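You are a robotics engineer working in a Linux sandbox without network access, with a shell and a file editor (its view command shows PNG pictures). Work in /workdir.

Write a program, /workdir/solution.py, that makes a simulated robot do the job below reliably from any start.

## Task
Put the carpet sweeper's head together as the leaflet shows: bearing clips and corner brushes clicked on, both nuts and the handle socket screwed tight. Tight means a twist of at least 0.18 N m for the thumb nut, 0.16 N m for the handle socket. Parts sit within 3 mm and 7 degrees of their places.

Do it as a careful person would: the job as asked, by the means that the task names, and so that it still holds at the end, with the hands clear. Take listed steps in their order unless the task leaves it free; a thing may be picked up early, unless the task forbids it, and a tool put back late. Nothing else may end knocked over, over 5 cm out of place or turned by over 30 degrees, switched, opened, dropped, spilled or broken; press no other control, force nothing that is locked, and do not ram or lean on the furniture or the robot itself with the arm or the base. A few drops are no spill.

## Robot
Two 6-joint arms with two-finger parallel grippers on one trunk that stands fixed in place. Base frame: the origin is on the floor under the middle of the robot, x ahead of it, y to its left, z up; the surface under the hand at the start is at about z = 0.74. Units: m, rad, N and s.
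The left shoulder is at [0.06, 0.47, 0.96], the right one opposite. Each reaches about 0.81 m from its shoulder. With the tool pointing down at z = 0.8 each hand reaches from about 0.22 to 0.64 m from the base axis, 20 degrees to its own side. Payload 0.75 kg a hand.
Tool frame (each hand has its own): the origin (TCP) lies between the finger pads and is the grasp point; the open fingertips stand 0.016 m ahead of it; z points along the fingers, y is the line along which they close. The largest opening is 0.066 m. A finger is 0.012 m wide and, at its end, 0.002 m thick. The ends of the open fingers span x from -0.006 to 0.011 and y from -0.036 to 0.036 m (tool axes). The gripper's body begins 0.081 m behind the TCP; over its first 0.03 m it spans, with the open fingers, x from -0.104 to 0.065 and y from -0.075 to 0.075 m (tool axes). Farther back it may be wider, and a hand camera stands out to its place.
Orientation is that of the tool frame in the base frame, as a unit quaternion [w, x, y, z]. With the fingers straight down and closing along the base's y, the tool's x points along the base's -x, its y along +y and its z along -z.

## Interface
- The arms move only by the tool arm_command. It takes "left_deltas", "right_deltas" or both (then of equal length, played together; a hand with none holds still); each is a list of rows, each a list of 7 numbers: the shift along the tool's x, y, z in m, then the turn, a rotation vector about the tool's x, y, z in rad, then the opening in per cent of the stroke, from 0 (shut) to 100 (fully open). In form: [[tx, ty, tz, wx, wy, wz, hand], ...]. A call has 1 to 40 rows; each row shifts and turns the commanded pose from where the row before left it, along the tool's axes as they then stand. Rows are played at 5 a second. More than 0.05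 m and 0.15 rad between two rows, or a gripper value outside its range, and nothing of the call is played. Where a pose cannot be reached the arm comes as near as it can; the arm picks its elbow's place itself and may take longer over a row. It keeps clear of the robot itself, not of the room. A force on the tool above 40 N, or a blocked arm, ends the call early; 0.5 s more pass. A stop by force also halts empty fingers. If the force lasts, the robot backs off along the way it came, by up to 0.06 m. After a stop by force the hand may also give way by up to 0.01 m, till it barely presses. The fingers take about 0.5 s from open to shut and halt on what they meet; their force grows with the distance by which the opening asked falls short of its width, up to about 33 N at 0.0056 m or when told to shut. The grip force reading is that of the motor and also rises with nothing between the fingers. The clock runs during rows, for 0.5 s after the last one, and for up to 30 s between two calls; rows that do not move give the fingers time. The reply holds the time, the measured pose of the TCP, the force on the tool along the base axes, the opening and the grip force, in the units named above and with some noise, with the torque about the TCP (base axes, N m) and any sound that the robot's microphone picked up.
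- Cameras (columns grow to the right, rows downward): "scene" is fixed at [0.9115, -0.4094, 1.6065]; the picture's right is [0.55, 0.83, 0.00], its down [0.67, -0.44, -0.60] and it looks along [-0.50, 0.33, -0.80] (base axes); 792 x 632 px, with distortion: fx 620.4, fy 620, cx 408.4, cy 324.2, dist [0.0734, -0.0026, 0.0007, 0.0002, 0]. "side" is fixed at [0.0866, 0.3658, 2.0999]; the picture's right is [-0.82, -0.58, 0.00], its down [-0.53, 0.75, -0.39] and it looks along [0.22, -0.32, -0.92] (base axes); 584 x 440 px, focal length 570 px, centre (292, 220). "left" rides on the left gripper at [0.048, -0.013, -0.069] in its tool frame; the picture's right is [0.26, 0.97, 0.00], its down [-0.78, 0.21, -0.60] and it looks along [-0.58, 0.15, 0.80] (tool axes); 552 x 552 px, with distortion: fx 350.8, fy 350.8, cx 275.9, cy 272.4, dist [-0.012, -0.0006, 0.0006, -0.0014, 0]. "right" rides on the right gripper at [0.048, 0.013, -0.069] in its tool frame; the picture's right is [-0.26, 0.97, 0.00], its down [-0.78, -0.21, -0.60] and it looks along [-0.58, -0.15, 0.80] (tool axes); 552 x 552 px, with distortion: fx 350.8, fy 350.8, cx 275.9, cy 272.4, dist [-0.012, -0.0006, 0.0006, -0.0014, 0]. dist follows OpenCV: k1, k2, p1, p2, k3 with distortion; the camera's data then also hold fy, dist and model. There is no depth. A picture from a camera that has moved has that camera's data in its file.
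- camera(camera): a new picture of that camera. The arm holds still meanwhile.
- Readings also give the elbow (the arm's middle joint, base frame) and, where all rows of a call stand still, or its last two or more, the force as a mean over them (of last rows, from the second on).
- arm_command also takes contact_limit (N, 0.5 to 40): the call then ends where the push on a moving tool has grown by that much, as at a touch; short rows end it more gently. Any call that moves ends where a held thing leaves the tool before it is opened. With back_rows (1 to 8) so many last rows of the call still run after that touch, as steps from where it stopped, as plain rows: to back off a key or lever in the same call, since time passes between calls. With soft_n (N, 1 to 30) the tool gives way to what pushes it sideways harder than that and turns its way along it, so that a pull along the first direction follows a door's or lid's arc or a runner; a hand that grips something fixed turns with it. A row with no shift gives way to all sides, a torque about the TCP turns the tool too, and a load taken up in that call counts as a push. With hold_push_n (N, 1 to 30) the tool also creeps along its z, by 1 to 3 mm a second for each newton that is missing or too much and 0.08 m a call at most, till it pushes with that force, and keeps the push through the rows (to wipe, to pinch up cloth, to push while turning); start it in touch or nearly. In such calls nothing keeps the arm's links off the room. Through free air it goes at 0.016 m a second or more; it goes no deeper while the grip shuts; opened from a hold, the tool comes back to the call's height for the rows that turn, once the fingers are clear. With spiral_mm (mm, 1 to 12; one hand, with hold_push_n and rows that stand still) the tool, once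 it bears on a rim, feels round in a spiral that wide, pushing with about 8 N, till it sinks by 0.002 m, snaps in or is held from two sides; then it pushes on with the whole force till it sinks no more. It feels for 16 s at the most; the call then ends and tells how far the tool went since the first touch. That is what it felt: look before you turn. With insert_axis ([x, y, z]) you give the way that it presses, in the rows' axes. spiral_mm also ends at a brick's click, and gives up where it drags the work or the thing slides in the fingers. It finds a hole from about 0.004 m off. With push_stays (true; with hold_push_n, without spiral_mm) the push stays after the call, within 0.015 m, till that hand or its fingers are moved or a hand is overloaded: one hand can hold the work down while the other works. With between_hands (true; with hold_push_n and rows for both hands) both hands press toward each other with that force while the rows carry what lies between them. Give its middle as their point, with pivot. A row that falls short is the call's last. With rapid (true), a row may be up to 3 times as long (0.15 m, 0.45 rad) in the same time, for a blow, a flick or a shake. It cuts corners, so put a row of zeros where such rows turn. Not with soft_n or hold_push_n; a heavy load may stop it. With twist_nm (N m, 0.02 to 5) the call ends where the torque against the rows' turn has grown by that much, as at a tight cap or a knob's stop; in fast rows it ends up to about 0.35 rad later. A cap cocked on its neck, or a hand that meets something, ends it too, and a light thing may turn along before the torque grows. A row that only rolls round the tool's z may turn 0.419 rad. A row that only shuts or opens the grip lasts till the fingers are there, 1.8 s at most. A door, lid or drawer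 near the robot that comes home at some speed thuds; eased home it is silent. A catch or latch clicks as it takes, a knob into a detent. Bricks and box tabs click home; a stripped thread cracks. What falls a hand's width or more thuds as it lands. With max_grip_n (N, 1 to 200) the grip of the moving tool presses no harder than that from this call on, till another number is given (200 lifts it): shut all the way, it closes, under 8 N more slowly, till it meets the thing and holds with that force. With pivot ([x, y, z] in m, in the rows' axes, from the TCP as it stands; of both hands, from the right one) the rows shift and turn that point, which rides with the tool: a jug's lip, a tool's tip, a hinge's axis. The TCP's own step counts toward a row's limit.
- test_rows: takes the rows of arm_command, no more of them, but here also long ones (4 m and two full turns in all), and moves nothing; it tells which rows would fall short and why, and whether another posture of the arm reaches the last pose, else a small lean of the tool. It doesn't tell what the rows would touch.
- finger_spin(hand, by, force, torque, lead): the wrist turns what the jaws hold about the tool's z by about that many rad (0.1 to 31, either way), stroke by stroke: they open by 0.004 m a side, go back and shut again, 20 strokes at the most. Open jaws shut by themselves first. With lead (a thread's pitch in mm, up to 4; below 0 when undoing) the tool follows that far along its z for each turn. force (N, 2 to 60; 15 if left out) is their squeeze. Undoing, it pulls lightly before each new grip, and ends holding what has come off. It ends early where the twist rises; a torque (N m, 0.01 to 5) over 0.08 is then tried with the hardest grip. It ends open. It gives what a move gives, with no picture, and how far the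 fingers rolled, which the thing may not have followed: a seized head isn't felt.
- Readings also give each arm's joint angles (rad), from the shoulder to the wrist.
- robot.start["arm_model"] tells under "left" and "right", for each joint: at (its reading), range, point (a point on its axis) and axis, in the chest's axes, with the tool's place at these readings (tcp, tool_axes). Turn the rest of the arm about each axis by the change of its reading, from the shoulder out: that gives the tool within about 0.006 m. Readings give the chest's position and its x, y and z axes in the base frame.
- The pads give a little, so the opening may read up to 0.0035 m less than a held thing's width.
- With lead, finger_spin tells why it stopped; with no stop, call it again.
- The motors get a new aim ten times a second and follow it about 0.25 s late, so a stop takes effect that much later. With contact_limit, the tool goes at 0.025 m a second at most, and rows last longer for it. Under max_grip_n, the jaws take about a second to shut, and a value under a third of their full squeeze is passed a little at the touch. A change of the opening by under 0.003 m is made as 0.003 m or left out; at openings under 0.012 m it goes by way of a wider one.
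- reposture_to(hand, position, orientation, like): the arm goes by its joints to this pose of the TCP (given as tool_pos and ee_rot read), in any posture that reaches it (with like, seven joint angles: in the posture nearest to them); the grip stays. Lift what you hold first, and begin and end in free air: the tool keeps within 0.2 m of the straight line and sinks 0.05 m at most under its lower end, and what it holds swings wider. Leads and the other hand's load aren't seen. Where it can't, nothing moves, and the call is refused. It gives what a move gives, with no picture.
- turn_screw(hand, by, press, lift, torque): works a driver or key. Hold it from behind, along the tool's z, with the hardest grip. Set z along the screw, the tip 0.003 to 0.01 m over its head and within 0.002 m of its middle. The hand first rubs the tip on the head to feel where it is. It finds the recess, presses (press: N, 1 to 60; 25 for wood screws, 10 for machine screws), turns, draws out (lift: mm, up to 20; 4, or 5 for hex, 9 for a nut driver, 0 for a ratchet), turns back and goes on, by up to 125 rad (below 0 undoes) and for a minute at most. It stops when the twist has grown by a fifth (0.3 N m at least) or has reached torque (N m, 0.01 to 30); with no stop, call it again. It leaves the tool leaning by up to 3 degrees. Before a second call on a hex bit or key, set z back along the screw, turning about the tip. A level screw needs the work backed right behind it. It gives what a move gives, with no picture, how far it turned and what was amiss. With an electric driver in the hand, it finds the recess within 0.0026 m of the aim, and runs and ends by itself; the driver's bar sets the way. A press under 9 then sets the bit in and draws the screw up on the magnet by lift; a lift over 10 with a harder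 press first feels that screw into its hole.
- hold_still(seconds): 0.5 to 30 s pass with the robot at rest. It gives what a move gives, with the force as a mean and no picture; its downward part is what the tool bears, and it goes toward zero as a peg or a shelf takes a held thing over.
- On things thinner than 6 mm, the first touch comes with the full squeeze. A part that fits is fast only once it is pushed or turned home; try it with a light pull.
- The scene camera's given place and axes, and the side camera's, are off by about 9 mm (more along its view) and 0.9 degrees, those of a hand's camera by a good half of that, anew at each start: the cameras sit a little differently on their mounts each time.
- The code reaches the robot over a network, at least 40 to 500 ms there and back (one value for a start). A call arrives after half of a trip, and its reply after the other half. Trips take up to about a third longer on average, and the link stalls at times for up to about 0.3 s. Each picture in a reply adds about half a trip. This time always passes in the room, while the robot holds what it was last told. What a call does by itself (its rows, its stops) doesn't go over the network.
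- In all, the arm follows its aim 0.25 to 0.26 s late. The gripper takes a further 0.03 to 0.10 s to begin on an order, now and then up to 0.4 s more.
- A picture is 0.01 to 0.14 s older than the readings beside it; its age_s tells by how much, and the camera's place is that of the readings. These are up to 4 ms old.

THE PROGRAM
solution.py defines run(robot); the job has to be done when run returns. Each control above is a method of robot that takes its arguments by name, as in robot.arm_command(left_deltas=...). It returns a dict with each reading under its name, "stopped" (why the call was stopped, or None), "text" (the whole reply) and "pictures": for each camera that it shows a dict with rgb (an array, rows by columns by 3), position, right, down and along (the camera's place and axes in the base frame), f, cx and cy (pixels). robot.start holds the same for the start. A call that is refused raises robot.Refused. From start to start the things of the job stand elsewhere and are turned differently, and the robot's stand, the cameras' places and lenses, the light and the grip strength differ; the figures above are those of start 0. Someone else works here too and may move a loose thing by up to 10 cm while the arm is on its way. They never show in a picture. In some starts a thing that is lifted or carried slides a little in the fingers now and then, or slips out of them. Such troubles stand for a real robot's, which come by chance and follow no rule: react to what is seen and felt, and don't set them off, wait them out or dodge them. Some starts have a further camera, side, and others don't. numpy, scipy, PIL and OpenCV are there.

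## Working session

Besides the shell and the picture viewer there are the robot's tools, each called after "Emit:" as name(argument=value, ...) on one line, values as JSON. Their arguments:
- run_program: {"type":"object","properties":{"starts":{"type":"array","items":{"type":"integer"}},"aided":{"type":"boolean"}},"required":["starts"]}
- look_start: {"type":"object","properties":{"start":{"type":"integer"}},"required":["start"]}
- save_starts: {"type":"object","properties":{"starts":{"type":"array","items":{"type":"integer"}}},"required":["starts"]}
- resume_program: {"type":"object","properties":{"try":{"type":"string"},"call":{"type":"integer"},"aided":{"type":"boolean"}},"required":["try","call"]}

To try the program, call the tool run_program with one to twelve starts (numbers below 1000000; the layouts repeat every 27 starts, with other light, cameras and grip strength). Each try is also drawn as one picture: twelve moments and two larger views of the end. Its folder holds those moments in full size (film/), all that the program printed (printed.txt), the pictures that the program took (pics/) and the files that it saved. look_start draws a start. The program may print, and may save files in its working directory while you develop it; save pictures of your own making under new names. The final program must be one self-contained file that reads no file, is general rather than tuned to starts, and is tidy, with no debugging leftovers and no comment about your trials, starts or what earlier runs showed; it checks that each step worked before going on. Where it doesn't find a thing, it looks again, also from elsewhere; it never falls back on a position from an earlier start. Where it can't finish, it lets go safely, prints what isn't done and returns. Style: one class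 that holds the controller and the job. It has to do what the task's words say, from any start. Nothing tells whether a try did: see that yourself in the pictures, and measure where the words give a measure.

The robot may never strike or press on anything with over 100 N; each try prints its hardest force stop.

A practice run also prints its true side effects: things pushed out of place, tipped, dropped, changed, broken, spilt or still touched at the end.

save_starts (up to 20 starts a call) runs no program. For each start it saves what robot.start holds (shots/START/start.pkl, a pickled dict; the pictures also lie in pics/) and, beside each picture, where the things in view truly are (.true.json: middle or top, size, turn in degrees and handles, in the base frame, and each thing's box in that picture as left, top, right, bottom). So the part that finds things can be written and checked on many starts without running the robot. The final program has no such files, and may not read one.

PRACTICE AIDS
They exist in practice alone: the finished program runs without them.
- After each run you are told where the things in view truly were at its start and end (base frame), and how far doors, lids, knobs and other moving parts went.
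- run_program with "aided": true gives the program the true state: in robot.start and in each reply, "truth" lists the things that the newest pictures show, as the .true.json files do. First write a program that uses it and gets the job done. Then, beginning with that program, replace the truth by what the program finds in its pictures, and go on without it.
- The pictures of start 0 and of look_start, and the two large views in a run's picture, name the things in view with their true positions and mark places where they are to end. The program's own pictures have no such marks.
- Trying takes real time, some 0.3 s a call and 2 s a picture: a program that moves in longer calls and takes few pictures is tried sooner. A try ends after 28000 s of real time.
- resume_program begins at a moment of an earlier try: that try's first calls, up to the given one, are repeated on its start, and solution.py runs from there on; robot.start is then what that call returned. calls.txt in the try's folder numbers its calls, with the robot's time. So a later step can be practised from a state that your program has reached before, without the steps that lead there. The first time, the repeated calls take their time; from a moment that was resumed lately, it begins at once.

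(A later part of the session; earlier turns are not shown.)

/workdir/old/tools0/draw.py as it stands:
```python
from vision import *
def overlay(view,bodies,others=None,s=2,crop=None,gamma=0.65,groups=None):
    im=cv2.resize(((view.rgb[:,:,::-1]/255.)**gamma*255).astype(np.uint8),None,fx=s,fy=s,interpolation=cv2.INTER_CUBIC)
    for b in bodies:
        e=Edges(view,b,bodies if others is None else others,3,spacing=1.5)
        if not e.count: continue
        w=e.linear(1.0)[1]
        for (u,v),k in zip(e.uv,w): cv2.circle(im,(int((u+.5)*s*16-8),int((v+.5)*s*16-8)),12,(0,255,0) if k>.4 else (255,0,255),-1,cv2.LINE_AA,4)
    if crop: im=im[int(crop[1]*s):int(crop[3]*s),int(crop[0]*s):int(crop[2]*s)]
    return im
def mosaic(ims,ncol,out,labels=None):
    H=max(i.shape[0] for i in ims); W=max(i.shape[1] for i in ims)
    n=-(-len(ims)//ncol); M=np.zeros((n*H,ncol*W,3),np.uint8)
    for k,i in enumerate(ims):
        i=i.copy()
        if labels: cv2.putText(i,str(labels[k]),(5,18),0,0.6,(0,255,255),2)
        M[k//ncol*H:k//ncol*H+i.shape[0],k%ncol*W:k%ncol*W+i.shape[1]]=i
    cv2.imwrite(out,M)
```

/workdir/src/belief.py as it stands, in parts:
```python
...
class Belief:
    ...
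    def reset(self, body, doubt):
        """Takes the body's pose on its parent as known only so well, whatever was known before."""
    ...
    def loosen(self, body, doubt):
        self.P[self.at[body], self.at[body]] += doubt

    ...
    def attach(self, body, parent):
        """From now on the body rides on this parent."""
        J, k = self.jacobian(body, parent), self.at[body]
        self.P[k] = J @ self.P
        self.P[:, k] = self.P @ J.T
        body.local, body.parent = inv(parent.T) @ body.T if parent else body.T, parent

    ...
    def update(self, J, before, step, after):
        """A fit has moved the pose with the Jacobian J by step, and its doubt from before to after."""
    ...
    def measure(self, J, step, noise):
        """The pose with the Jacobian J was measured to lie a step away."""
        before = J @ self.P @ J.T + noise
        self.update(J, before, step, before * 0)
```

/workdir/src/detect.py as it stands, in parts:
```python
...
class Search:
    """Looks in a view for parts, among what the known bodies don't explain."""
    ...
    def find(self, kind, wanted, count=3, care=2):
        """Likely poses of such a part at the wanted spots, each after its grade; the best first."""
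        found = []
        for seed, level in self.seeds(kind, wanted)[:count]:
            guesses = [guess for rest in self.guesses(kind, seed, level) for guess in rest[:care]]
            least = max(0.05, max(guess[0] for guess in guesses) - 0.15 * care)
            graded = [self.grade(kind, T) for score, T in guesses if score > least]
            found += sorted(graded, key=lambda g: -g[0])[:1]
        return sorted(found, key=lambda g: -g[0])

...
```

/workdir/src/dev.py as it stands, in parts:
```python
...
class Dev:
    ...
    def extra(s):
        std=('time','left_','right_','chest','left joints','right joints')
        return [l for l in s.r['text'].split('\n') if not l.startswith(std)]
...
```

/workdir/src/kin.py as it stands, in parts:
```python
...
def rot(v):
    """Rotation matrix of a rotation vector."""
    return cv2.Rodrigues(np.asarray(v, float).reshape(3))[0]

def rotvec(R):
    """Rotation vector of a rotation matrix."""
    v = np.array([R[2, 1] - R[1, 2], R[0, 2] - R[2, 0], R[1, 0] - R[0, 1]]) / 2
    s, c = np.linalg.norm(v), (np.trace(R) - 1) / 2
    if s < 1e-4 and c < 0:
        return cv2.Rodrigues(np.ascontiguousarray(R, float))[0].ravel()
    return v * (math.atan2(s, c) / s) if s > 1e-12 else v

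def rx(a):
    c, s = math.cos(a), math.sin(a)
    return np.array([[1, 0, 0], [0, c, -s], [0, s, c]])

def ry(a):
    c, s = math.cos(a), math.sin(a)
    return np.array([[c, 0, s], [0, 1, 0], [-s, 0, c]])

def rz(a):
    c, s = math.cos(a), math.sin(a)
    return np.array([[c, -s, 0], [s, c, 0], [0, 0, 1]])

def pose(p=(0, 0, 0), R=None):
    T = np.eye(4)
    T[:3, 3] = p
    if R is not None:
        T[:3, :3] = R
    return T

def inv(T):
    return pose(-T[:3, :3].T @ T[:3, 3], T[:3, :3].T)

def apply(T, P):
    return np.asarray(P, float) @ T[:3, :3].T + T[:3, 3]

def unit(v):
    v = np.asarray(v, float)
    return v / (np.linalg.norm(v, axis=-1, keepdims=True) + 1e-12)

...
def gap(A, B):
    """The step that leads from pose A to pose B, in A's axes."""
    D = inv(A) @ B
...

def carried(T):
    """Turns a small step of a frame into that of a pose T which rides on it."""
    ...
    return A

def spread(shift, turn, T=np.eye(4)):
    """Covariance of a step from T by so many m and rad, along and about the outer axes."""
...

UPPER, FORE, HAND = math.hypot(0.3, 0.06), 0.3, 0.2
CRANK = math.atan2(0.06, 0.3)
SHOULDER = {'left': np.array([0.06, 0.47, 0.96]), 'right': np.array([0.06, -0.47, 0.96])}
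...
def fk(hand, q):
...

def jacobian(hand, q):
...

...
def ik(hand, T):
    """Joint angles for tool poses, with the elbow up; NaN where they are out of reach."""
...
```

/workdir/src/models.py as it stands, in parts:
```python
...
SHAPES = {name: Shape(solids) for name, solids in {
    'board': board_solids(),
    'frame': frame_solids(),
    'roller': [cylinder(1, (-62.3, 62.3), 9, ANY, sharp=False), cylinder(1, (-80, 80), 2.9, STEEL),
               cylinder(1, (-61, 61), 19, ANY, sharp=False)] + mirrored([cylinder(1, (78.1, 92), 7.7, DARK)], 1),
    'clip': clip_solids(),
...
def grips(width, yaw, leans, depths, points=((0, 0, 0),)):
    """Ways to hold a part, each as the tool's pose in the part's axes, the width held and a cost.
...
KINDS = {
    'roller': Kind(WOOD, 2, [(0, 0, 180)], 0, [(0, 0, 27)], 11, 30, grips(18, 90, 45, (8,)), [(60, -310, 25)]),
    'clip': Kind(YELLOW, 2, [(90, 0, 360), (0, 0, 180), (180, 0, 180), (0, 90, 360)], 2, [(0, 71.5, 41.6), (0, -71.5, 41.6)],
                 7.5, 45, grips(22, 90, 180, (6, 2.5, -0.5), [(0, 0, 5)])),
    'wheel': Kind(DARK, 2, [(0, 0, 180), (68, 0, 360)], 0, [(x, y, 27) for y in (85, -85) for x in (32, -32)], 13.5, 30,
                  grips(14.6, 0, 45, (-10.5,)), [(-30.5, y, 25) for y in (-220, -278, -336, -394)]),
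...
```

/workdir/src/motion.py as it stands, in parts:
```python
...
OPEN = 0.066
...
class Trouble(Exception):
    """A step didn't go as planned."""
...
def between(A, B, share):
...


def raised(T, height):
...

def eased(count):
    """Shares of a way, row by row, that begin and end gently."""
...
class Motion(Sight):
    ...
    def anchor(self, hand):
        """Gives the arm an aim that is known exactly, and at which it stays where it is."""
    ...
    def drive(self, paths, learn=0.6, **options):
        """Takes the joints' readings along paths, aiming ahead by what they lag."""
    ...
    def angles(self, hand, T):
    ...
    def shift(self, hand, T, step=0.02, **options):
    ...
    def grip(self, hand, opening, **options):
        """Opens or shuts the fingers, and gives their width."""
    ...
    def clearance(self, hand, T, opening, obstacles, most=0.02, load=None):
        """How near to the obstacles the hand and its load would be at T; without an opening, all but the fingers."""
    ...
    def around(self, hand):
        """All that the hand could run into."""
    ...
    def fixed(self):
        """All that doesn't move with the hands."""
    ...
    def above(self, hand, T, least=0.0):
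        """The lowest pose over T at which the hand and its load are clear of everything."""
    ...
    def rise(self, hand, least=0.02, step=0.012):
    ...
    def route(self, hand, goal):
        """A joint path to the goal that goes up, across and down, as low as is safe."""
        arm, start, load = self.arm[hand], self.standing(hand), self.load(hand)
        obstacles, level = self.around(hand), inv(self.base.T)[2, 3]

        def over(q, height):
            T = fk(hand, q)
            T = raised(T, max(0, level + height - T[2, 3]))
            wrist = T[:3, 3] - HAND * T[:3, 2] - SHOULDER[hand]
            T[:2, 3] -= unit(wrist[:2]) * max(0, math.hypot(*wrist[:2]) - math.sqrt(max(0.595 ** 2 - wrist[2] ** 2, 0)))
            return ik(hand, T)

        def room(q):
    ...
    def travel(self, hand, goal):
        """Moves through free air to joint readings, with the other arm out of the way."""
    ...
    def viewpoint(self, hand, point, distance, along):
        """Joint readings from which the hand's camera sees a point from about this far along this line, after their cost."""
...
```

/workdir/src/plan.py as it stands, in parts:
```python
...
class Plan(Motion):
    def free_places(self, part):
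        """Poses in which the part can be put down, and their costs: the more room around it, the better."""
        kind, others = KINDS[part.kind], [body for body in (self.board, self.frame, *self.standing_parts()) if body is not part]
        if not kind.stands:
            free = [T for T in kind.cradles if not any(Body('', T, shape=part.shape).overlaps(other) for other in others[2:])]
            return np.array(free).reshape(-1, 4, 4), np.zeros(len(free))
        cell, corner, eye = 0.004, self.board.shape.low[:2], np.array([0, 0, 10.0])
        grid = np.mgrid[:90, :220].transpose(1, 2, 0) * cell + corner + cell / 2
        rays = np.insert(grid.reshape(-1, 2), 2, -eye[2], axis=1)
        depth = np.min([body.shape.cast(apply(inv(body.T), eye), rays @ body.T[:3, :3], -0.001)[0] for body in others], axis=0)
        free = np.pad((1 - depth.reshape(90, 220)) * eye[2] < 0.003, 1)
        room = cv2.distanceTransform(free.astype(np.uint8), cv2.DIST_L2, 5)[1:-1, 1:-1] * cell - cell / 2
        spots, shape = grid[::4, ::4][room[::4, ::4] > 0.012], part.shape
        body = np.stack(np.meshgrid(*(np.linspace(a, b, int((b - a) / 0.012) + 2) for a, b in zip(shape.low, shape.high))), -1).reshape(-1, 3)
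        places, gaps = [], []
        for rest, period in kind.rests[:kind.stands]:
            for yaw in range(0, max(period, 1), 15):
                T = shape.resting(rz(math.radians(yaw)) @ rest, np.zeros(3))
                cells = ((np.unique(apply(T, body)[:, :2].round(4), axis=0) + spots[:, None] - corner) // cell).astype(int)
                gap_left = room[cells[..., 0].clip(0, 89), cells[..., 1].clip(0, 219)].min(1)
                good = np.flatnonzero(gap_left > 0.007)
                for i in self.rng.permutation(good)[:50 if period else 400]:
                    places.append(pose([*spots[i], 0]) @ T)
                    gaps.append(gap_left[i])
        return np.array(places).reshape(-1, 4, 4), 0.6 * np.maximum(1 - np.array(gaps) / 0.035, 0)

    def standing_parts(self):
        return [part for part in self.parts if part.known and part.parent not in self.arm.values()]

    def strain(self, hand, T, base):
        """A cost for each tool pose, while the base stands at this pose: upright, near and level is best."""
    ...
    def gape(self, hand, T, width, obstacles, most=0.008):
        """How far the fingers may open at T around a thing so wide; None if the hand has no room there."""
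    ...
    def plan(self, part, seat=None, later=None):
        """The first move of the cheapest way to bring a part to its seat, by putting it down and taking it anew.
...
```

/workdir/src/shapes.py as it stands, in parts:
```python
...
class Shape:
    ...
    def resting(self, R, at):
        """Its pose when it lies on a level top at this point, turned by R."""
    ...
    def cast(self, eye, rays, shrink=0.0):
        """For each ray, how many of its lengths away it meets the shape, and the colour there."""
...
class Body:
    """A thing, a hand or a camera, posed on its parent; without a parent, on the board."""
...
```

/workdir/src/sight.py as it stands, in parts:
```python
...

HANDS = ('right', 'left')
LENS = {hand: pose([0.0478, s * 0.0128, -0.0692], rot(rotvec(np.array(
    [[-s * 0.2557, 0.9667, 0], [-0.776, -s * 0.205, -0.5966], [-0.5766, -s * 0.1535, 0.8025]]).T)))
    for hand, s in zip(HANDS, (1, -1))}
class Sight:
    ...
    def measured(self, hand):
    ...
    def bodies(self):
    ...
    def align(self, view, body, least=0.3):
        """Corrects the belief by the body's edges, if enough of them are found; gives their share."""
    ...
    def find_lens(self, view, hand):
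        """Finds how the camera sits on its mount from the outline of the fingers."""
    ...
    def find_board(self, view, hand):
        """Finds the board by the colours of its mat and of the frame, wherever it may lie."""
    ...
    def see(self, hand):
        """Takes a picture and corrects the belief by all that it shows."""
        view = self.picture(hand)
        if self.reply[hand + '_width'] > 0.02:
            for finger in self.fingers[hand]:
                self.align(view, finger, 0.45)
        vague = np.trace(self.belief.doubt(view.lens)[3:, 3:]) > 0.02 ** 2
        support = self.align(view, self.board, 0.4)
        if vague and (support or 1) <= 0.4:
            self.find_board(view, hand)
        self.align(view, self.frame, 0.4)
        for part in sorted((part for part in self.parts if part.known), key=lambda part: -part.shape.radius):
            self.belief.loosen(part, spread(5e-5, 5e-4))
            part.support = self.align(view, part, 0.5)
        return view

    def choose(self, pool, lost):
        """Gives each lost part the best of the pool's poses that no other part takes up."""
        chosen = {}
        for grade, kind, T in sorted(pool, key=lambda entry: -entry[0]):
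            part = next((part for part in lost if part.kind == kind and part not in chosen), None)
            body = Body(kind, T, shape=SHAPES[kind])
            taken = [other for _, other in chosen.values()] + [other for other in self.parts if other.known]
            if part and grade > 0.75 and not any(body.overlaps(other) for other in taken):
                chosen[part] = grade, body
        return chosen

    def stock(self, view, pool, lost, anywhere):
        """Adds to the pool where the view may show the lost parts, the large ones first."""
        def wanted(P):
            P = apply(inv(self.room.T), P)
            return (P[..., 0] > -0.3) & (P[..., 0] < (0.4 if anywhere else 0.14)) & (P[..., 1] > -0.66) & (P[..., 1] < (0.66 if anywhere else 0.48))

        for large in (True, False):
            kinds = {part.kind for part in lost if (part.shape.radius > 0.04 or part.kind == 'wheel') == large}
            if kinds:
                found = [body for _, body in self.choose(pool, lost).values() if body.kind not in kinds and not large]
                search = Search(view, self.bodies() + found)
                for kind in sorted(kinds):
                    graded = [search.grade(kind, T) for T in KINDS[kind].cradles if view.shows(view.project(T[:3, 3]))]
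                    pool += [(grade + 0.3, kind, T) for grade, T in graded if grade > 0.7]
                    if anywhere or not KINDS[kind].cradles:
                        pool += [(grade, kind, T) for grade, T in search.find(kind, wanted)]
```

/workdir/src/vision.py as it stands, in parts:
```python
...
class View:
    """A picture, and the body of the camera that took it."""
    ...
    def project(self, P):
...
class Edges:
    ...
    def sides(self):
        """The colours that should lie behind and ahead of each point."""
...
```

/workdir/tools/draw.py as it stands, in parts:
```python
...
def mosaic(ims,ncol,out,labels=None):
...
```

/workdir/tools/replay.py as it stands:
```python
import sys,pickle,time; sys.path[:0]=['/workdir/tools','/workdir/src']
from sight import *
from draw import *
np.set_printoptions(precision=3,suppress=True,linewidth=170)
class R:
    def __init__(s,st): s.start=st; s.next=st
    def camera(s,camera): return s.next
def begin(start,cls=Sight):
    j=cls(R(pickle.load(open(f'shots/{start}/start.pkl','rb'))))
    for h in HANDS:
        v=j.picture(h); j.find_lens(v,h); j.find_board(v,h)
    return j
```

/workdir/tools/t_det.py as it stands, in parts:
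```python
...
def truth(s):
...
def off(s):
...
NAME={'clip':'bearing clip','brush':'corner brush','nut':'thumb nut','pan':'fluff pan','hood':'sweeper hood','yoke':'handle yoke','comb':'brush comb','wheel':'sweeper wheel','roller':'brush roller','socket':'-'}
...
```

```bash
cd /workdir; python - <<'E'
s=open('src/sight.py').read()
s=s.replace('''            part.support = self.align(view, part, 0.5)
        return view
''','''            part.support = self.align(view, part, 0.5)
            if part.support and not part.parent:
                self.settle(part)
        return view

    def settle(self, part):
        """A part that seems to lie about flat on the mat or on the table does lie flat there."""
        kind, T = KINDS[part.kind], part.T
        ups = np.array([rest[2] @ turn[:3, :3] for rest, _ in kind.rests[:kind.stands] for turn in kind.turns]).reshape(-1, 3)
        if len(ups) and not part.done:
            R = rot(np.cross(T[:3, :3] @ ups[np.argmax(ups @ T[2, :3])], UP)) @ T[:3, :3]
            on_mat = self.board.shape.distance(T[None, :3, 3] * [1, 1, 0], 0.001) < 0.001
            flat = part.shape.resting(R, [*T[:2, 3], 0 if on_mat else -0.008])
            moved = np.abs((apply(flat, part.shape.corners) - apply(T, part.shape.corners))[:, 2]).max()
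            if moved < 0.0025 and np.max(ups @ T[2, :3]) > 0.98:
                rows = np.kron(np.eye(2), T[:3, :3])[2:5]
                self.belief.measure(rows @ self.belief.jacobian(part), rows @ gap(T, flat), np.diag([2e-4, 0.004, 0.004]) ** 2)

    def adopt(self, part, T, view):
        """Takes the part to lie at T, where the view shows it."""
        part.parent, part.local, part.known = None, T, True
        self.belief.reset(part, spread(0.002, min(0.06, 0.002 / part.shape.radius)))
        part.support = self.align(view, part, 0.4)
        self.settle(part)
''')
s=s.replace("HANDS = ('right', 'left')\n","HANDS = ('right', 'left')\nUP = np.array([0, 0, 1.0])\n")
s=s.replace('''    def stock(self, view, pool, lost, anywhere):
        """Adds to the pool where the view may show the lost parts, the large ones first."""
        def wanted(P):
            P = apply(inv(self.room.T), P)
            return (P[..., 0] > -0.3) & (P[..., 0] < (0.4 if anywhere else 0.14)) & (P[..., 1] > -0.66) & (P[..., 1] < (0.66 if anywhere else 0.48))

''','''    def within(self, P, anywhere):
        """Whether points are over the table where parts are laid out, or anywhere over it."""
        mat = np.abs(P[..., :2] - [-0.06, 0])
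        P = apply(inv(self.room.T), P)
        table = (P[..., 0] > -0.29) & (P[..., 0] < (0.3 if anywhere else 0.14)) & (P[..., 1] > -0.66) & (P[..., 1] < (0.66 if anywhere else 0.48))
        return table | np.all(mat < [0.19, 0.45], axis=-1)

    def stock(self, view, pool, lost, anywhere):
        """Adds to the pool where the view may show the lost parts, the large ones first."""
''').replace("search.find(kind, wanted)]","search.find(kind, lambda P: self.within(P, anywhere))]")
open('src/sight.py','w').write(s)
E
cat > src/seek.py <<'E'
from plan import *


class Seek(Plan):
    def look_at(self, point, distance, along=-UP):
        """A view of the point by the hand that gets there best; None if neither does."""
        hands = [hand for hand in HANDS if not self.load(hand)]
        cost, hand, q = min((self.viewpoint(hand, point, distance, unit(along)) for hand in hands), key=lambda option: option[0])
        if q is not None:
            self.opening[hand] = OPEN
            self.travel(hand, q)
            return self.see(hand)

    def lost(self):
        return [part for part in self.parts if not part.known]

    def examine(self, kind, T):
        """Takes a close look at where a part of this kind seems to be, and adopts what lies there."""
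        radius = SHAPES[kind].radius
        view = self.look_at(T[:3, 3], 0.13 + 1.2 * radius)
        if view is None:
            return
        search = Search(view, self.bodies())
        kinds = {part.kind for part in self.lost() if part.kind == kind or max(radius, part.shape.radius) < 0.035}
        pool = [(search.grade(kind, T), kind)] if kind in kinds else []
        for other in sorted(kinds):
            pool += [(found, other) for found in search.find(other, lambda P: np.linalg.norm((P - T[:3, 3])[..., :2], axis=-1) < radius + 0.02, 2, 3)]
        for part, (grade, body) in list(self.choose([(grade, name, T) for (grade, T), name in pool], self.lost()).items())[:1]:
            if grade > 0.9:
                self.adopt(part, body.T, view)

    def seek(self, near=None):
        """Looks over the table for the lost parts, from near a point on; then closer and from other sides."""
        for distance, anywhere, along in ((0.3, near is not None, -UP), (0.25, True, [0.4, 0.3, -1]), (0.2, True, [0.2, -0.4, -1])):
            spots = np.mgrid[-0.27:0.3:0.03, -0.63:0.64:0.03, :1].reshape(3, -1).T
            spots, pool = spots[self.within(spots, anywhere)], []
            centre = np.array([-0.1, -0.25, 0]) if near is None else near * [1, 1, 0]
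            while len(spots) and self.lost():
                first = spots[np.linalg.norm(spots - centre, axis=1).argmin()]
                close = np.linalg.norm(spots - first, axis=1) < distance / 2
                view = self.look_at(spots[close].mean(0), distance, along)
                seen = np.linalg.norm(spots - spots[close].mean(0), axis=1) < 0.06
                if view:
                    self.stock(view, pool, self.lost(), anywhere)
                    rays, uv = spots + [0, 0, 0.01] - view.T[:3, 3], view.project(spots)
                    hidden = view.cast([body for body in self.bodies() if body.parent in self.arm.values()], rays, -0.004)[0] < 1
                    seen |= ~hidden & np.all(np.abs(uv - view.c) < 0.43 * view.size, axis=1) & (np.linalg.norm(rays, axis=1) < 1.5 * distance)
                    for part, (grade, body) in self.choose(pool, self.lost()).items():
                        pool = [entry for entry in pool if entry[1] != part.kind or math.dist(entry[2][:3, 3], body.T[:3, 3]) > 0.01]
                        if any(math.dist(T[:3, 3], body.T[:3, 3]) < 0.01 for T in KINDS[part.kind].cradles):
                            self.adopt(part, body.T, view)
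                        elif not part.known:
                            self.examine(part.kind, body.T)
                spots = spots[~seen & np.any(spots != first, axis=1)]
E
cat > src/work.py <<'E'
from seek import *


class Job(Seek):
    def prepare(self):
        for hand in HANDS:
            self.anchor(hand)
        for hand in HANDS:
            view = self.picture(hand)
            self.find_lens(view, hand)
            self.find_board(view, hand)
        self.seek()
        self.home = self.base.T

    def aim_at(self, hand, target, tolerance, tries=3):
        """Moves and looks till the tool stands at a target that is known the better, the more is seen."""
        for _ in range(tries):
            self.shift(hand, target(), 0.012)
            self.see(hand)
            if math.dist(self.arm[hand].T[:2, 3], target()[:2, 3]) < tolerance and abs((self.arm[hand].T - target())[2, 3]) < 0.001:
                break

    def pick(self, part, move):
        hand, before = move.hand, part.T
        obstacles = [body for body in self.fixed() if body is not part]
        self.opening[hand] = self.gape(hand, part.T @ move.grip, move.width, obstacles)
        self.travel(hand, self.angles(hand, self.above(hand, part.T @ move.grip, 0.035)))
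        self.see(hand)
        if part.support is not None and part.support < 0.5:
            part.known = False
            raise Trouble(f'the {part.kind} is not where it was')
        self.aim_at(hand, lambda: raised(part.T @ move.grip, 0.012), 0.002, 1)
        self.aim_at(hand, lambda: part.T @ move.grip, 0.001, 2)
        width = self.grip(hand, 0)
        if not -0.005 < width - move.width < 0.003:
            raise Trouble(f'the fingers missed the {part.kind}')
        self.belief.attach(part, self.arm[hand])
        self.centre(part, move.grip)
        self.rise(hand, 0.025, 0.008)

    def centre(self, part, grip):
        """The part lies squarely between the fingers, as in this grip, but may have slid along them."""
        held = part.local @ grip
        held = pose(held[:3, 3] * [1, 0, 1], rot(np.cross(held[:3, 1], [0, 1, 0])) @ held[:3, :3])
        part.local = held @ inv(grip)
        doubt = spread([0.0015, 0.0002, 0.0015], [0.008, 0.05, 0.012])
        self.belief.reset(part, carried(part.local) @ doubt @ carried(part.local).T)

    def release(self, part, move, parent=None):
        hand = move.hand
        obstacles = [body for body in self.fixed() if body is not part]
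        self.belief.attach(part, parent)
        self.belief.loosen(part, spread(0.001, 0.02))
        self.grip(hand, self.gape(hand, self.arm[hand].T, move.width, obstacles, 0.005) or move.width + 0.004)
        self.rise(hand, 0.03, 0.006)
        self.see(hand)

    def put(self, part, move):
        hand = move.hand

        def target(height):
            return raised(move.goal, height) @ inv(part.local)

        self.travel(hand, self.angles(hand, self.above(hand, target(0.025))))
        self.see(hand)
        self.aim_at(hand, lambda: target(0.005), 0.003, 1)
        self.shift(hand, target(-0.0005), 0.003, learn=0)
        self.release(part, move)

    def insert(self, part, move):
        hand, kind, seat = move.hand, KINDS[part.kind], inv(self.frame.T) @ move.goal

        def target(height):
            return raised(self.frame.T @ seat, height) @ inv(part.local)

        def height():
            return (inv(seat) @ inv(self.frame.T) @ part.T)[2, 3]

        self.travel(hand, self.angles(hand, self.above(hand, target(kind.entry + 0.012))))
        self.see(hand)
        for attempt in range(4):
            self.aim_at(hand, lambda: target(kind.entry + 0.003), 0.0005)
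            self.shift(hand, target(kind.entry - 0.005), 0.004, learn=0)
            if height() < kind.entry - 0.0025:
                break
        self.shift(hand, target(-0.002), 0.005, learn=0)
        self.see(hand)
        self.release(part, move, self.frame)
        part.done = True

    def handles(self, hand, goal):
        """The best pose and opening in which the hand can hold a cradle, both now and with the base at goal."""
        if hand == 'right':
            holds = [(T[:3, 3] * [1, 1, 0] + [0, 0, 0.012], 0, 0.031) for T in KINDS['wheel'].cradles]
        else:
            holds = [(T[:3, 3] * [1, 1, 0] + [0, side * 0.063, 0.004], np.pi / 2, 0.024) for T in KINDS['comb'].cradles for side in BOTH]
        options = [(pose(point, rz(yaw + flip) @ ry(np.pi)) @ pose([-0.0036, 0, -0.016]), width) for point, yaw, width in holds for flip in (0, np.pi)]
        poses = np.array([T for T, _ in options])
        costs = self.strain(hand, poses, self.base.T) + self.strain(hand, poses, goal) + np.abs(np.abs(poses[:, 1, 3]) - 0.26)
        for i in np.argsort(costs):
            opening = costs[i] < np.inf and self.gape(hand, *options[i], self.fixed(), 0.005)
            if opening:
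                return options[i][0], opening
        raise Trouble(f'the {hand} hand finds no hold on the board')

    def drag(self, goal):
        """Slides the board with both hands, till the base stands at goal as seen from it."""
        holds = {hand: self.handles(hand, goal) for hand in HANDS}
        for hand, (T, opening) in holds.items():
            self.opening[hand] = opening
            self.travel(hand, self.angles(hand, self.above(hand, T, 0.04)))
            self.see(hand)
            self.aim_at(hand, lambda: raised(T, 0.02), 0.002, 1)
            self.aim_at(hand, lambda: T, 0.0015, 1)
            self.grip(hand, 0)
            self.tied = True
        first, table = {hand: self.measured(hand) for hand in HANDS}, inv(self.base.T) @ self.room.T
        start, end = inv(self.base.T), inv(goal)
        done = np.eye(4)
        for _ in range(3):
            rest = end @ inv(done @ start)
            far = math.dist((done @ start)[:3, 3], end[:3, 3])
            if far < 0.003:
                break
            ends = {hand: rest @ fk(hand, self.goal[hand]) for hand in HANDS}
            paths = {hand: [ik(hand, between(fk(hand, self.goal[hand]), ends[hand], share)) for share in eased(int(far / 0.008) + 4)] for hand in HANDS}
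            if not self.drive(paths, learn=0):
                break
            done = planar([first[hand][:3, 3] for hand in HANDS], [self.measured(hand)[:3, 3] for hand in HANDS])
        done = planar([first[hand][:3, 3] for hand in HANDS], [self.measured(hand)[:3, 3] for hand in HANDS])
        self.base.local = inv(done @ start)
        self.belief.loosen(self.base, carried(self.base.T) @ spread([0.003, 0.003, 0.001], [0.002, 0.002, 0.008]) @ carried(self.base.T).T)
        for hand in HANDS:
            self.anchor(hand)
        for hand, (T, opening) in holds.items():
            self.grip(hand, opening)
        for hand in HANDS:
            self.rise(hand, 0.05, 0.008)
            self.see(hand)
        self.room.local = level(self.base.T @ table)
        self.tied = False

    def workplace(self):
        """The pose of the base, as seen from the board, at which the right arm reaches all seats from above."""
        board = inv(self.home)
        y = max(board[1, 3] - 0.195, -0.22)
        x = SHOULDER['right'][0] - 0.08 + math.sqrt(0.565 ** 2 - (y - SHOULDER['right'][1]) ** 2)
        return inv(pose([x, y, board[2, 3]], board[:3, :3]))

    def tidy(self):
        """Moves the parts onto the mat that the board would shove, leave behind or carry out of reach."""
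        later = self.workplace()
        for part in sorted(self.standing_parts(), key=lambda part: -part.shape.radius):
            corners = apply(part.T, part.shape.corners)
            over = np.max(np.abs(corners[:, :2] - self.board.shape.middle[:2]) - [0.18, 0.44])
            if over > min(0.3 * part.shape.radius, 0.02) or corners[:, 2].min() < -0.002 or apply(inv(later), part.T[:3, 3])[0] < 0.27:
                move = self.plan(part, KINDS[part.kind].seats[0], later)
                self.pick(part, move)
                self.put(part, move)

    def install(self, name, seat):
        for _ in range(5):
            part = next(part for part in self.parts if part.kind == name and not part.done)
            move = self.plan(part, seat)
            self.pick(part, move)
            if move.seats:
                return self.insert(part, move)
            self.put(part, move)

    def steps(self):
        yield self.prepare,
        yield self.tidy,
        yield lambda: self.drag(self.workplace()),
        for name, kind in KINDS.items():
            for seat in kind.seats:
                yield self.install, name, seat
        yield lambda: self.drag(self.home),
E
python - <<'E'
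s=open('/workdir/src/kin.py').read()
s=s.replace('''UPPER, FORE, HAND =''','''def level(T):
    """The pose without its height and its tilts."""
    return pose([*T[:2, 3], 0], rz(math.atan2(T[1, 0], T[0, 0])))

def planar(before, after):
    """The level motion that takes two points most nearly to two others."""
    a, b = np.diff(before, axis=0)[0], np.diff(after, axis=0)[0]
    R = rz(math.atan2(b[1], b[0]) - math.atan2(a[1], a[0]))
    return pose((np.mean(after, axis=0) - R @ np.mean(before, axis=0)) * [1, 1, 0], R)

UPPER, FORE, HAND =''')
open('/workdir/src/kin.py','w').write(s)
s=open('/workdir/src/motion.py').read()
s=s.replace("obstacles, level = self.around(hand)","obstacles, mat = self.around(hand)").replace("level + height - T[2, 3]","mat + height - T[2, 3]")
open('/workdir/src/motion.py','w').write(s)
E
cat > src/tracer.py <<'E'
"""Development only: traces the job, saves snapshots and checkpoints."""
import pickle, os, time, traceback, io, functools
from work import *
np.set_printoptions(precision=1,suppress=True,linewidth=200)
NAMES={id(s):k for k,s in SHAPES.items()}
class P(pickle.Pickler):
    def persistent_id(s,o):
        if isinstance(o,Shape): return ('s',NAMES[id(o)])
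        if isinstance(o,Link): return ('r',0)
class U(pickle.Unpickler):
    def persistent_load(s,p): return SHAPES[p[1]] if p[0]=='s' else None
def dump(o,f): P(open(f,'wb')).dump(o)
def load(f): return U(open(f,'rb')).load()
G=dict(n=0,t=0,depth=0,out=None,snap=True,truth={},job=None)
def say(*a):
    if G['out']: print(f"{G['n']:4d} {G['t']:5.0f} "+' '*G['depth'],*a,file=G['out'],flush=True)
STD=('time','left_','right_','chest','left joints','right joints')
class Link:
    def __init__(s,robot): s.robot=robot; s.start=robot.start; s.Refused=robot.Refused
    def __getattr__(s,name):
        def call(**kw):
            r=getattr(s.robot,name)(**kw); G['n']+=1; G['t']=r.get('time',G['t'])
            G['truth']=r.pop('truth',None) or G['truth']
            if name=='camera': G['pic']=r
            else:
                r.pop('pictures',None)
                ex=[l for l in r['text'].split('\n') if not l.startswith(STD)]
                if ex: say('!!',name,' | '.join(ex)[:420])
            return r
        return call
def mm(T): return (T[:3,3]*1e3).round(1)
def deg(R): return np.degrees(rotvec(R[:3,:3])).round(1)
def tilt(T): return round(math.degrees(math.acos(min(1,abs(T[2,2])))))
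def seat_error(j,p):
    k=KINDS[p.kind]; M=inv(j.frame.T)@p.T
    S=min((S@t for S in k.seats for t in k.turns),key=lambda S:math.dist(S[:3,3],M[:3,3])*50+np.linalg.norm(gap(S,M)[3:]))
    return f'{(M[:3,3]-S[:3,3])*1e3} {deg(M[:3,:3]@S[:3,:3].T)}'
def brief(a):
    if isinstance(a,Part): return f'{a.kind}@{mm(a.T).round()}t{tilt(a.T)}'
    if isinstance(a,Move): return f'{a.hand[0]}>{mm(a.goal).round()}'+('SEAT' if a.seats else '')
    if isinstance(a,np.ndarray): return str(mm(a).round() if a.shape==(4,4) else (a*1e3).round())
    if isinstance(a,float): return f'{a:.4f}'
    return '' if callable(a) or isinstance(a,View) else str(a)
def traced(name,before=True,after=None):
    f=getattr(Job,name)
    def g(s,*a,**k):
        if before: say(name,*map(brief,a))
        G['depth']+=before; t=time.process_time()
        try: r=f(s,*a,**k)
        except Trouble as e:
            if not getattr(e,'told',0): say('TROUBLE',e); e.told=1
            raise
        finally: G['depth']-=before
        if after: after(s,r,time.process_time()-t,*a)
        return r
    setattr(Job,name,g)
def seen(s,v,t,hand):
    p=s.load(hand) or getattr(s,'focus',None); txt=''
    if p is not None and p.known:
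        txt=f'{p.kind} s{p.support or 0:.2f} '
        near=min(math.dist(S[:2,3],p.T[:2,3]) for S in KINDS[p.kind].seats)<.012
        txt+='err '+seat_error(s,p) if near else f'{mm(p.T)} t{tilt(p.T)}'
        if p.parent in s.arm.values(): txt+=f' in hand {mm(p.local)}'
    low=[f'{q.kind}:{q.support:.2f}' for q in s.parts if q.known and q.support is not None and q.support<.45 and q is not p]
    say('see',hand[0],f"b{G.get('board') or 0:.2f} f{G.get('frame') or 0:.2f}",txt,*low)
def aligned(s,r,t,view,body,*a): G[body.kind]=r
def moved(s,r,t,hand,T,*a):
    say('shift',hand[0],'miss',(s.arm[hand].T[:3,3]-T[:3,3])*1e3,'F',np.array(s.reply[hand+'_force']).round(),'w%.1f'%(s.reply[hand+'_width']*1e3))
def hook():
    for n in ('pick','put','insert','release','drag','tidy','install','seek','examine','adopt','press','screw','recover','feel'):
        if hasattr(Job,n): traced(n)
    traced('plan',False,lambda s,m,t,p,*a:(setattr(s,'focus',p),say('plan',brief(p),brief(m),'lean',tilt(p.T@m.grip),tilt(m.goal@m.grip),'goal tilt',tilt(m.goal),'cpu %.1f'%t)))
    traced('see',False,seen); traced('align',False,aligned); traced('shift',False,moved)
    traced('grip',False,lambda s,w,t,h,o:say('grip',h[0],'%.1f -> %.1f'%(o*1e3,w*1e3)))
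    traced('choose',False,lambda s,c,t,*a:G.update(chosen=c))
    traced('stock',False,lambda s,c,t,v,pool,lost,*a:say('stock cpu %.1f'%t,*[f'{p.kind}{mm(b.T).round()}:{g:.2f}' for p,(g,b) in s.choose(pool,lost).items()]))
    pic=Job.picture
    def picture(s,hand):
        v=pic(s,hand)
        if G['snap'] and G['out']: dump((s,hand,G['pic'],G['truth']),f"snap/{G['n']}.pkl")
        return v
    Job.picture=picture
def session(robot,resume=None,until=99,extra=None,snap=True):
    hook(); G['out']=open('trace.txt','w'); G['snap']=snap; os.makedirs('snap',exist_ok=True); link=Link(robot); first=0
    if resume:
        job,first,G['n']=load(resume); job.robot=link
    else: job=Job(link)
    try:
        for i,(f,*a) in enumerate(job.steps()):
            if first<=i<until:
                f(*a); dump((job,i+1,G['n']),f'snap/step{i+1}.pkl'); say('== step',i+1,'call',G['n'])
        if extra: extra(job)
    except BaseException:
        say(traceback.format_exc()[-900:])
E
cat > solution.py <<'E'
import sys; sys.path[:0]=['/workdir/src']
from tracer import *
def run(robot): session(robot,until=3)
E
cat > tools/t_plan.py <<'E'
import sys; sys.path[:0]=['/workdir/src','/workdir/tools']
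from tracer import *
from replay import R
from t_det import truth,off,NAME
s=int(sys.argv[1]); j=Job(R(pickle.load(open(f'shots/{s}/start.pkl','rb'))))
for h in HANDS: v=j.picture(h); j.find_lens(v,h); j.find_board(v,h)
j.home=j.base.T; tr=truth(s)
for p in j.parts:
    t=next((t for t in tr if t['name']==NAME[p.kind]),None)
    if t:
        tr.remove(t); R_=rz(np.radians(t['yaw']+{'pan':90,'comb':90,'hood':90}.get(p.kind,0)))@(rx(np.radians(t['tilt'])) if p.kind in('clip','nut','brush') else np.eye(3))
        p.local=pose(np.array(t['centre'])-off(s),R_); p.known=True
        if t['tilt'] in(0,90) and not KINDS[p.kind].cradles: p.local=p.shape.resting(R_,p.local[:3,3]*[1,1,0])
    elif p.kind=='socket': p.local=p.shape.resting(rz(1)@rx(np.pi/2),[-.22,-.1,0]); p.known=True
W=j.workplace(); print(mm(inv(W)))
for h in HANDS: print(h,*map(brief,j.handles(h,W)))
for p in j.parts:
    if p.kind=='nut' and p.known:
        t=time.time(); m=j.plan(p,KINDS[p.kind].seats[0],W); print('tidy',brief(p),brief(m),tilt(p.T@m.grip),tilt(m.goal@m.grip),round(time.time()-t,1)); p.local=m.goal
j.base.local=W; j.room.local=level(W@inv(j.home))
for name,k in KINDS.items():
    for S,p in zip(k.seats,[p for p in j.parts if p.kind==name and p.known]):
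        for i in range(4):
            t=time.time()
            try: m=j.plan(p,S)
            except Trouble as e: print(e,brief(p),round(time.time()-t,1)); p.local=S; break
            print(brief(p),brief(m),'lean',tilt(p.T@m.grip),tilt(m.goal@m.grip),round(time.time()-t,1)); p.local=m.goal
            if m.seats: break
E
OMP_NUM_THREADS=1 python tools/t_plan.py 0
```

```text
[ 483.9 -214.5  751.9]
right [ -27. -278.   28.] 0.0410
left [-145.  227.   20.] 0.0340
tidy nut@[-246.  110.    4.]t50 l>[-190.   42.    7.] 12 45 0.5
roller@[  60. -310.   25.]t0 r>[-1.  1. 27.]SEAT lean 0 0 0.0
clip@[-160. -299.    4.]t90 r>[-142. -358.    4.] lean 0 0 0.6
clip@[-142. -358.    4.]t90 r>[-158. -326.   14.] lean 45 45 0.3
clip@[-158. -326.   14.]t0 r>[-0. 72. 42.]SEAT lean 0 0 0.3
clip@[-107. -164.    4.]t90 r>[-110. -230.    4.] lean 0 0 0.3
clip@[-110. -230.    4.]t90 r>[-110. -214.   14.] lean 45 45 0.3
clip@[-110. -214.   14.]t0 r>[ -1. -71.  42.]SEAT lean 0 0 0.3
no way to bring the wheel to its seat wheel@[ -31. -220.   25.]t0 0.0
wheel@[ -31. -278.   25.]t0 r>[-32.  86.  27.]SEAT lean 0 0 0.0
wheel@[ -31. -336.   25.]t0 r>[ 31. -84.  27.]SEAT lean 0 0 0.0
no way to bring the wheel to its seat wheel@[ -31. -394.   25.]t0 0.0
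no way to bring the pan to its seat pan@[-138.  378.   23.]t0 0.1
pan@[-208.  340.   23.]t0 l>[-158.  298.   23.] lean 0 0 0.2
pan@[-158.  298.   23.]t0 r>[-52.   1.  35.]SEAT lean 30 30 0.2
comb@[-145.  160.   23.]t0 r>[26.  1. 32.]SEAT lean 0 0 0.1
comb@[-205.  160.   23.]t0 r>[-27.   1.  32.]SEAT lean 0 0 0.1
brush@[-179. -218.   11.]t0 r>[-80. 128.  26.]SEAT lean 0 0 0.2
brush@[-168. -435.   11.]t0 r>[-142. -310.   11.] lean 30 30 0.4
brush@[-142. -310.   11.]t0 r>[ -81. -126.   26.]SEAT lean 0 0 0.2
no way to bring the hood to its seat hood@[ 10. 300.  24.]t0 0.3
yoke@[-145.  -60.   27.]t0 r>[-1.  1. 90.]SEAT lean 0 0 0.2
nut@[-190.   42.    7.]t0 r>[79.  0. 88.]SEAT lean 0 0 0.4
socket@[-220. -100.   11.]t90 r>[-110. -278.   35.] lean 30 60 1.7
socket@[-110. -278.   35.]t0 r>[ -1.   1. 128.]SEAT lean 0 0 1.4
```

```bash
cd /workdir; python - <<'E'
import sys; sys.path[:0]=['tools','src']
from replay import *
from t_det import off
ims=[]
for s in (1,3,4,7,9,10,15,21,22,6,8,11):
    st=pickle.load(open(f'shots/{s}/start.pkl','rb'))
    if 'side' not in st['pictures']: continue
    p=st['pictures']['side']; v=View(p,None); v.lens=Body('l',pose(-off(s))@v.told)
    im=((v.rgb[:,:,::-1]/255.)**.6*255).astype(np.uint8).copy()
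    for z in(-.008,.1,.3):
        u=v.project(np.array([[x,-.665,z] for x in np.linspace(-.28,.45,20)])); 
        for a in u: cv2.circle(im,tuple(map(int,a)),1,(0,0,255),-1)
    ims.append(im); print(s,end=' ')
mosaic(ims[:4],2,'v/a.png')
E
```

```text
1 3 4 7 9 10 15 21 22 6 8 11 
```

View /workdir/v/a.png

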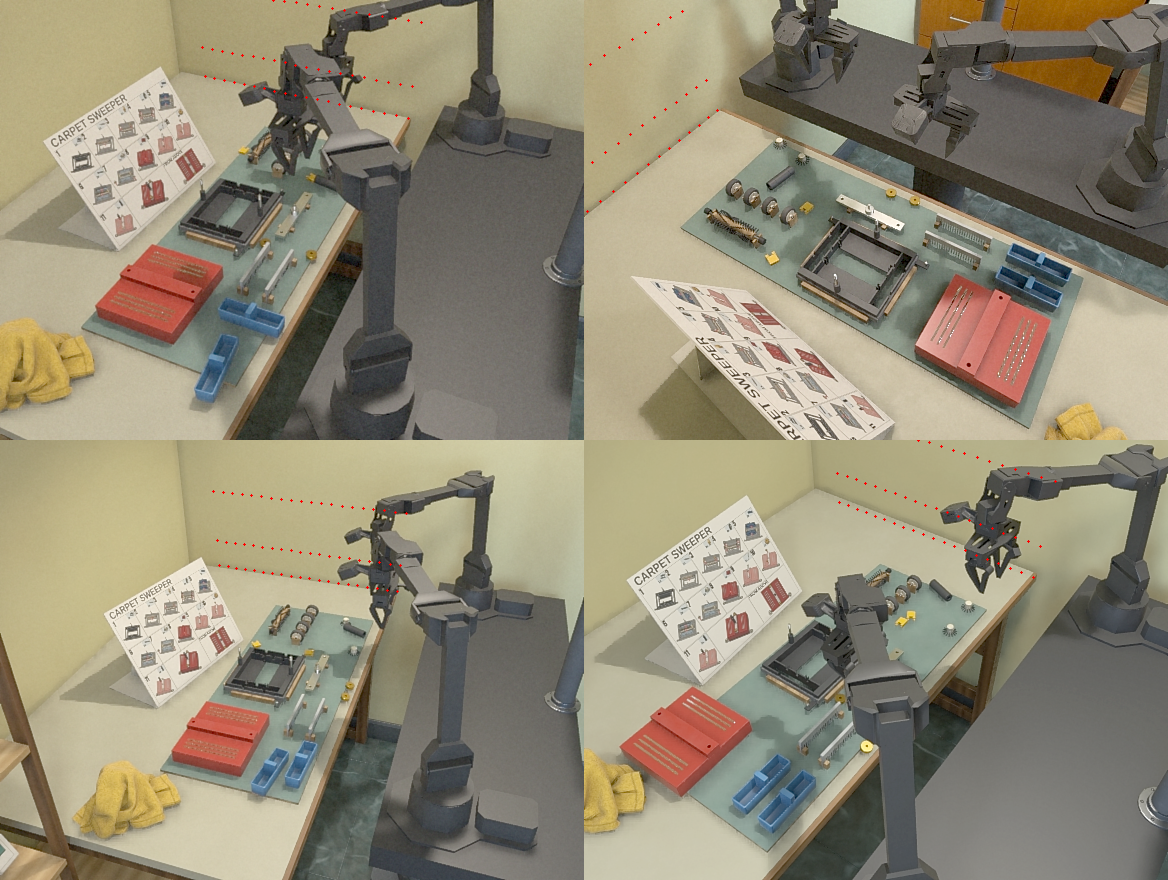

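```bash
cd /workdir; python - <<'E'
s=open('src/work.py').read()
s=s.replace('''        y = max(board[1, 3] - 0.195, -0.22)
        x = SHOULDER['right'][0] - 0.08 + math.sqrt(0.565 ** 2 - (y - SHOULDER['right'][1]) ** 2)
        return inv(pose([x, y, board[2, 3]], board[:3, :3]))
''','''        y = max(board[1, 3] - 0.175, -0.2)
        x = SHOULDER['right'][0] - 0.08 + math.sqrt(0.565 ** 2 - (y - SHOULDER['right'][1]) ** 2)
        return inv(pose([x, y, 0], rz(min(0, 4 * (x - 0.472)))) @ inv(level(board)) @ board)
''')
s=s.replace('''            if over > min(0.3 * part.shape.radius, 0.02) or corners[:, 2].min() < -0.002 or apply(inv(later), part.T[:3, 3])[0] < 0.27:
''','''            place = apply(inv(later), part.T[:3, 3])
            cramped = place[0] < 0.275 or apply(inv(self.room.T) @ self.base.T, place)[1] < -0.585
            if over > min(0.3 * part.shape.radius, 0.02) or corners[:, 2].min() < -0.002 or cramped and part.kind != 'comb':
''')
open('src/work.py','w').write(s)
s=open('src/plan.py').read()
a=s.index("        cell, corner, eye"); b=s.index("    def standing_parts")
s=s[:a]+'''        cell, size, eye = 0.004, (120, 250), np.array([0, 0, 10.0])
        corner = self.board.shape.middle[:2] - np.multiply(size, cell / 2)
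        grid = (np.indices(size).transpose(1, 2, 0) + 0.5) * cell + corner
        rays = np.insert(grid.reshape(-1, 2), 2, -eye[2], axis=1)
        depth = np.min([body.shape.cast(apply(inv(body.T), eye), rays @ body.T[:3, :3], -0.001)[0] for body in (*others, self.room)], axis=0)
        inside = np.min([0.18, 0.44] - np.abs(grid - self.board.shape.middle[:2]), axis=-1)
        free = ((1 - depth.reshape(size)) * eye[2] < 0.003) & (inside > 0.015 - 0.3 * part.shape.radius)
        room = (cv2.distanceTransform(free.astype(np.uint8), cv2.DIST_L2, 5) - 0.5) * cell
        spots, shape = grid[::2, ::2][(np.minimum(room, inside - 0.013) > 0.012)[::2, ::2]], part.shape
        body = np.stack(np.meshgrid(*(np.linspace(a, b, int((b - a) / 0.012) + 2) for a, b in zip(shape.low, shape.high))), -1).reshape(-1, 3)
        places, gaps = [], []
        for rest, period in kind.rests[:kind.stands]:
            for yaw in range(0, max(period, 1), 15):
                T = shape.resting(rz(math.radians(yaw)) @ rest, np.zeros(3))
                cells = ((np.unique(apply(T, body)[:, :2].round(4), axis=0) + spots[:, None] - corner) // cell).astype(int)
                left = room[cells[..., 0].clip(0, size[0] - 1), cells[..., 1].clip(0, size[1] - 1)].min(1)
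                for i in self.rng.permutation(np.flatnonzero(left > 0.006))[:500 if not period else 40 if period == 360 and len(kind.turns) > 2 else 200]:
                    places.append(pose([*spots[i], 0]) @ T)
                    gaps.append(left[i])
        return np.array(places).reshape(-1, 4, 4), 0.6 * np.maximum(1 - np.array(gaps) / 0.035, 0)

'''+s[b:]
s=s.replace("[:500 if not period else 40 if period == 360 and len(kind.turns) > 2 else 200]","[:count]")
s=s.replace("""            for yaw in range(0, max(period, 1), 15):
                T = shape.resting""","""            yaws = range(0, max(period, 1), 15)
            count = min(600, 600000 // (len(yaws) * len(kind.turns) * len(kind.grips)))
            for yaw in yaws:
                T = shape.resting""")
open('src/plan.py','w').write(s)
E
cat >> tools/t_plan.py <<'E'
if len(sys.argv)>2:
    p=j.parts[3]; 
    for t in KINDS['wheel'].turns:
        T=KINDS['wheel'].seats[0]@t@KINDS['wheel'].grips[3]; print(j.strain('right',T[None],W),[(b.kind,round(1e3*j.clearance('right',T,.0206,[b]),1)) for b in j.fixed() if j.clearance('right',T,.0206,[b])<.01])
E
OMP_NUM_THREADS=1 python tools/t_plan.py 0 1 | grep -v "clip\|comb\|roller";  OMP_NUM_THREADS=1 python tools/t_plan.py 7
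```

```text
[ 473.3 -194.5  751.9]
right [ -27. -278.   28.] 0.0410
left [-145.  227.   20.] 0.0340
tidy nut@[-246.  110.    4.]t50 l>[-194.   30.    7.] 12 45 1.0
no way to bring the wheel to its seat wheel@[ -31. -220.   25.]t0 0.0
wheel@[ -31. -278.   25.]t0 r>[-32.  86.  27.]SEAT lean 0 0 0.0
wheel@[ -31. -336.   25.]t0 r>[ 31. -84.  27.]SEAT lean 0 0 0.0
wheel@[ -31. -394.   25.]t0 r>[-33. -84.  27.]SEAT lean 0 0 0.0
pan@[-138.  378.   23.]t0 l>[-58. 166.  23.] lean 30 30 0.2
pan@[-58. 166.  23.]t0 r>[51.  1. 35.]SEAT lean 15 15 0.2
pan@[-208.  340.   23.]t0 l>[-170.  270.   23.] lean 0 0 0.3
pan@[-170.  270.   23.]t0 r>[-52.   1.  35.]SEAT lean 15 15 0.3
brush@[-179. -218.   11.]t0 r>[-80. 128.  26.]SEAT lean 0 0 0.3
brush@[-168. -435.   11.]t0 r>[ -81. -126.   26.]SEAT lean 15 15 0.4
no way to bring the hood to its seat hood@[ 10. 300.  24.]t0 0.7
yoke@[-145.  -60.   27.]t0 r>[-1.  1. 90.]SEAT lean 0 0 0.3
nut@[-194.   30.    7.]t0 r>[79.  0. 88.]SEAT lean 0 0 0.5
socket@[-220. -100.   11.]t90 r>[  46. -170.   35.] lean 30 60 1.2
socket@[  46. -170.   35.]t0 r>[ -1.   1. 128.]SEAT lean 0 0 1.0
[ 444.4 -148.2  752.5]Traceback (most recent call last):
  File "/workdir/tools/t_plan.py", line 16, in <module>
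    for h in HANDS: print(h,*map(brief,j.handles(h,W)))
                                       ~~~~~~~~~^^^^^
  File "/workdir/src/work.py", line 104, in handles
    raise Trouble(f'the {hand} hand finds no hold on the board')
motion.Trouble: the right hand finds no hold on the board
```

```bash
cd /workdir; OMP_NUM_THREADS=1 python tools/t_plan.py 0 1 | tail -2; cat > /tmp/d.py <<'E'
import re,sys
src=open('/workdir/tools/t_plan.py').read().split("for h in HANDS: print(h,*map")[0]
exec(src)
for C in KINDS['wheel'].cradles:
  for flip in (0,np.pi):
    T=pose(C[:3,3]*[1,1,0]+[0,0,.012],rz(flip)@ry(np.pi))@pose([-.0036,0,-.016])
    print(j.strain('right',T[None],j.base.T),j.strain('right',T[None],W),ik('right',inv(j.base.T)@T),[(b.kind,round(1e3*j.clearance('right',T,.041,[b]),1)) for b in j.fixed() if j.clearance('right',T,.041,[b])<.005])
E
OMP_NUM_THREADS=1 python /tmp/d.py 7
```

```text
[inf] [('frame', 2.4), ('wheel', 3.0), ('pan', 1.2), ('comb', -2.5), ('hood', -18.2), ('socket', 1.5)]
[inf] [('frame', 2.5), ('clip', 7.8), ('wheel', 3.0), ('pan', 1.2), ('comb', -2.3), ('hood', -18.2), ('socket', -1.5)]
[ 444.4 -148.2  752.5]
[inf] [0.] [ 0.479  1.202  0.474 -0.     1.465  0.461] []
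[inf] [inf] [ 0.484  1.14   0.6   -0.     1.402 -2.675] []
[inf] [0.] [ 0.389  1.029  0.821 -0.     1.291  0.371] [('board', 5.0)]
[inf] [inf] [ 0.393  0.995  0.89  -0.     1.257 -2.766] [('board', 5.0)]
[inf] [0.] [ 0.292  0.942  0.996 -0.     1.204  0.274] [('board', 5.0)]
[inf] [inf] [ 0.295  0.913  1.052 -0.     1.176 -2.864] [('board', 5.0)]
[inf] [0.] [ 0.189  0.89   1.098 -0.     1.153  0.171] [('board', 5.0)]
[inf] [inf] [ 0.191  0.864  1.15  -0.     1.127 -2.968] [('board', 5.0)]
```

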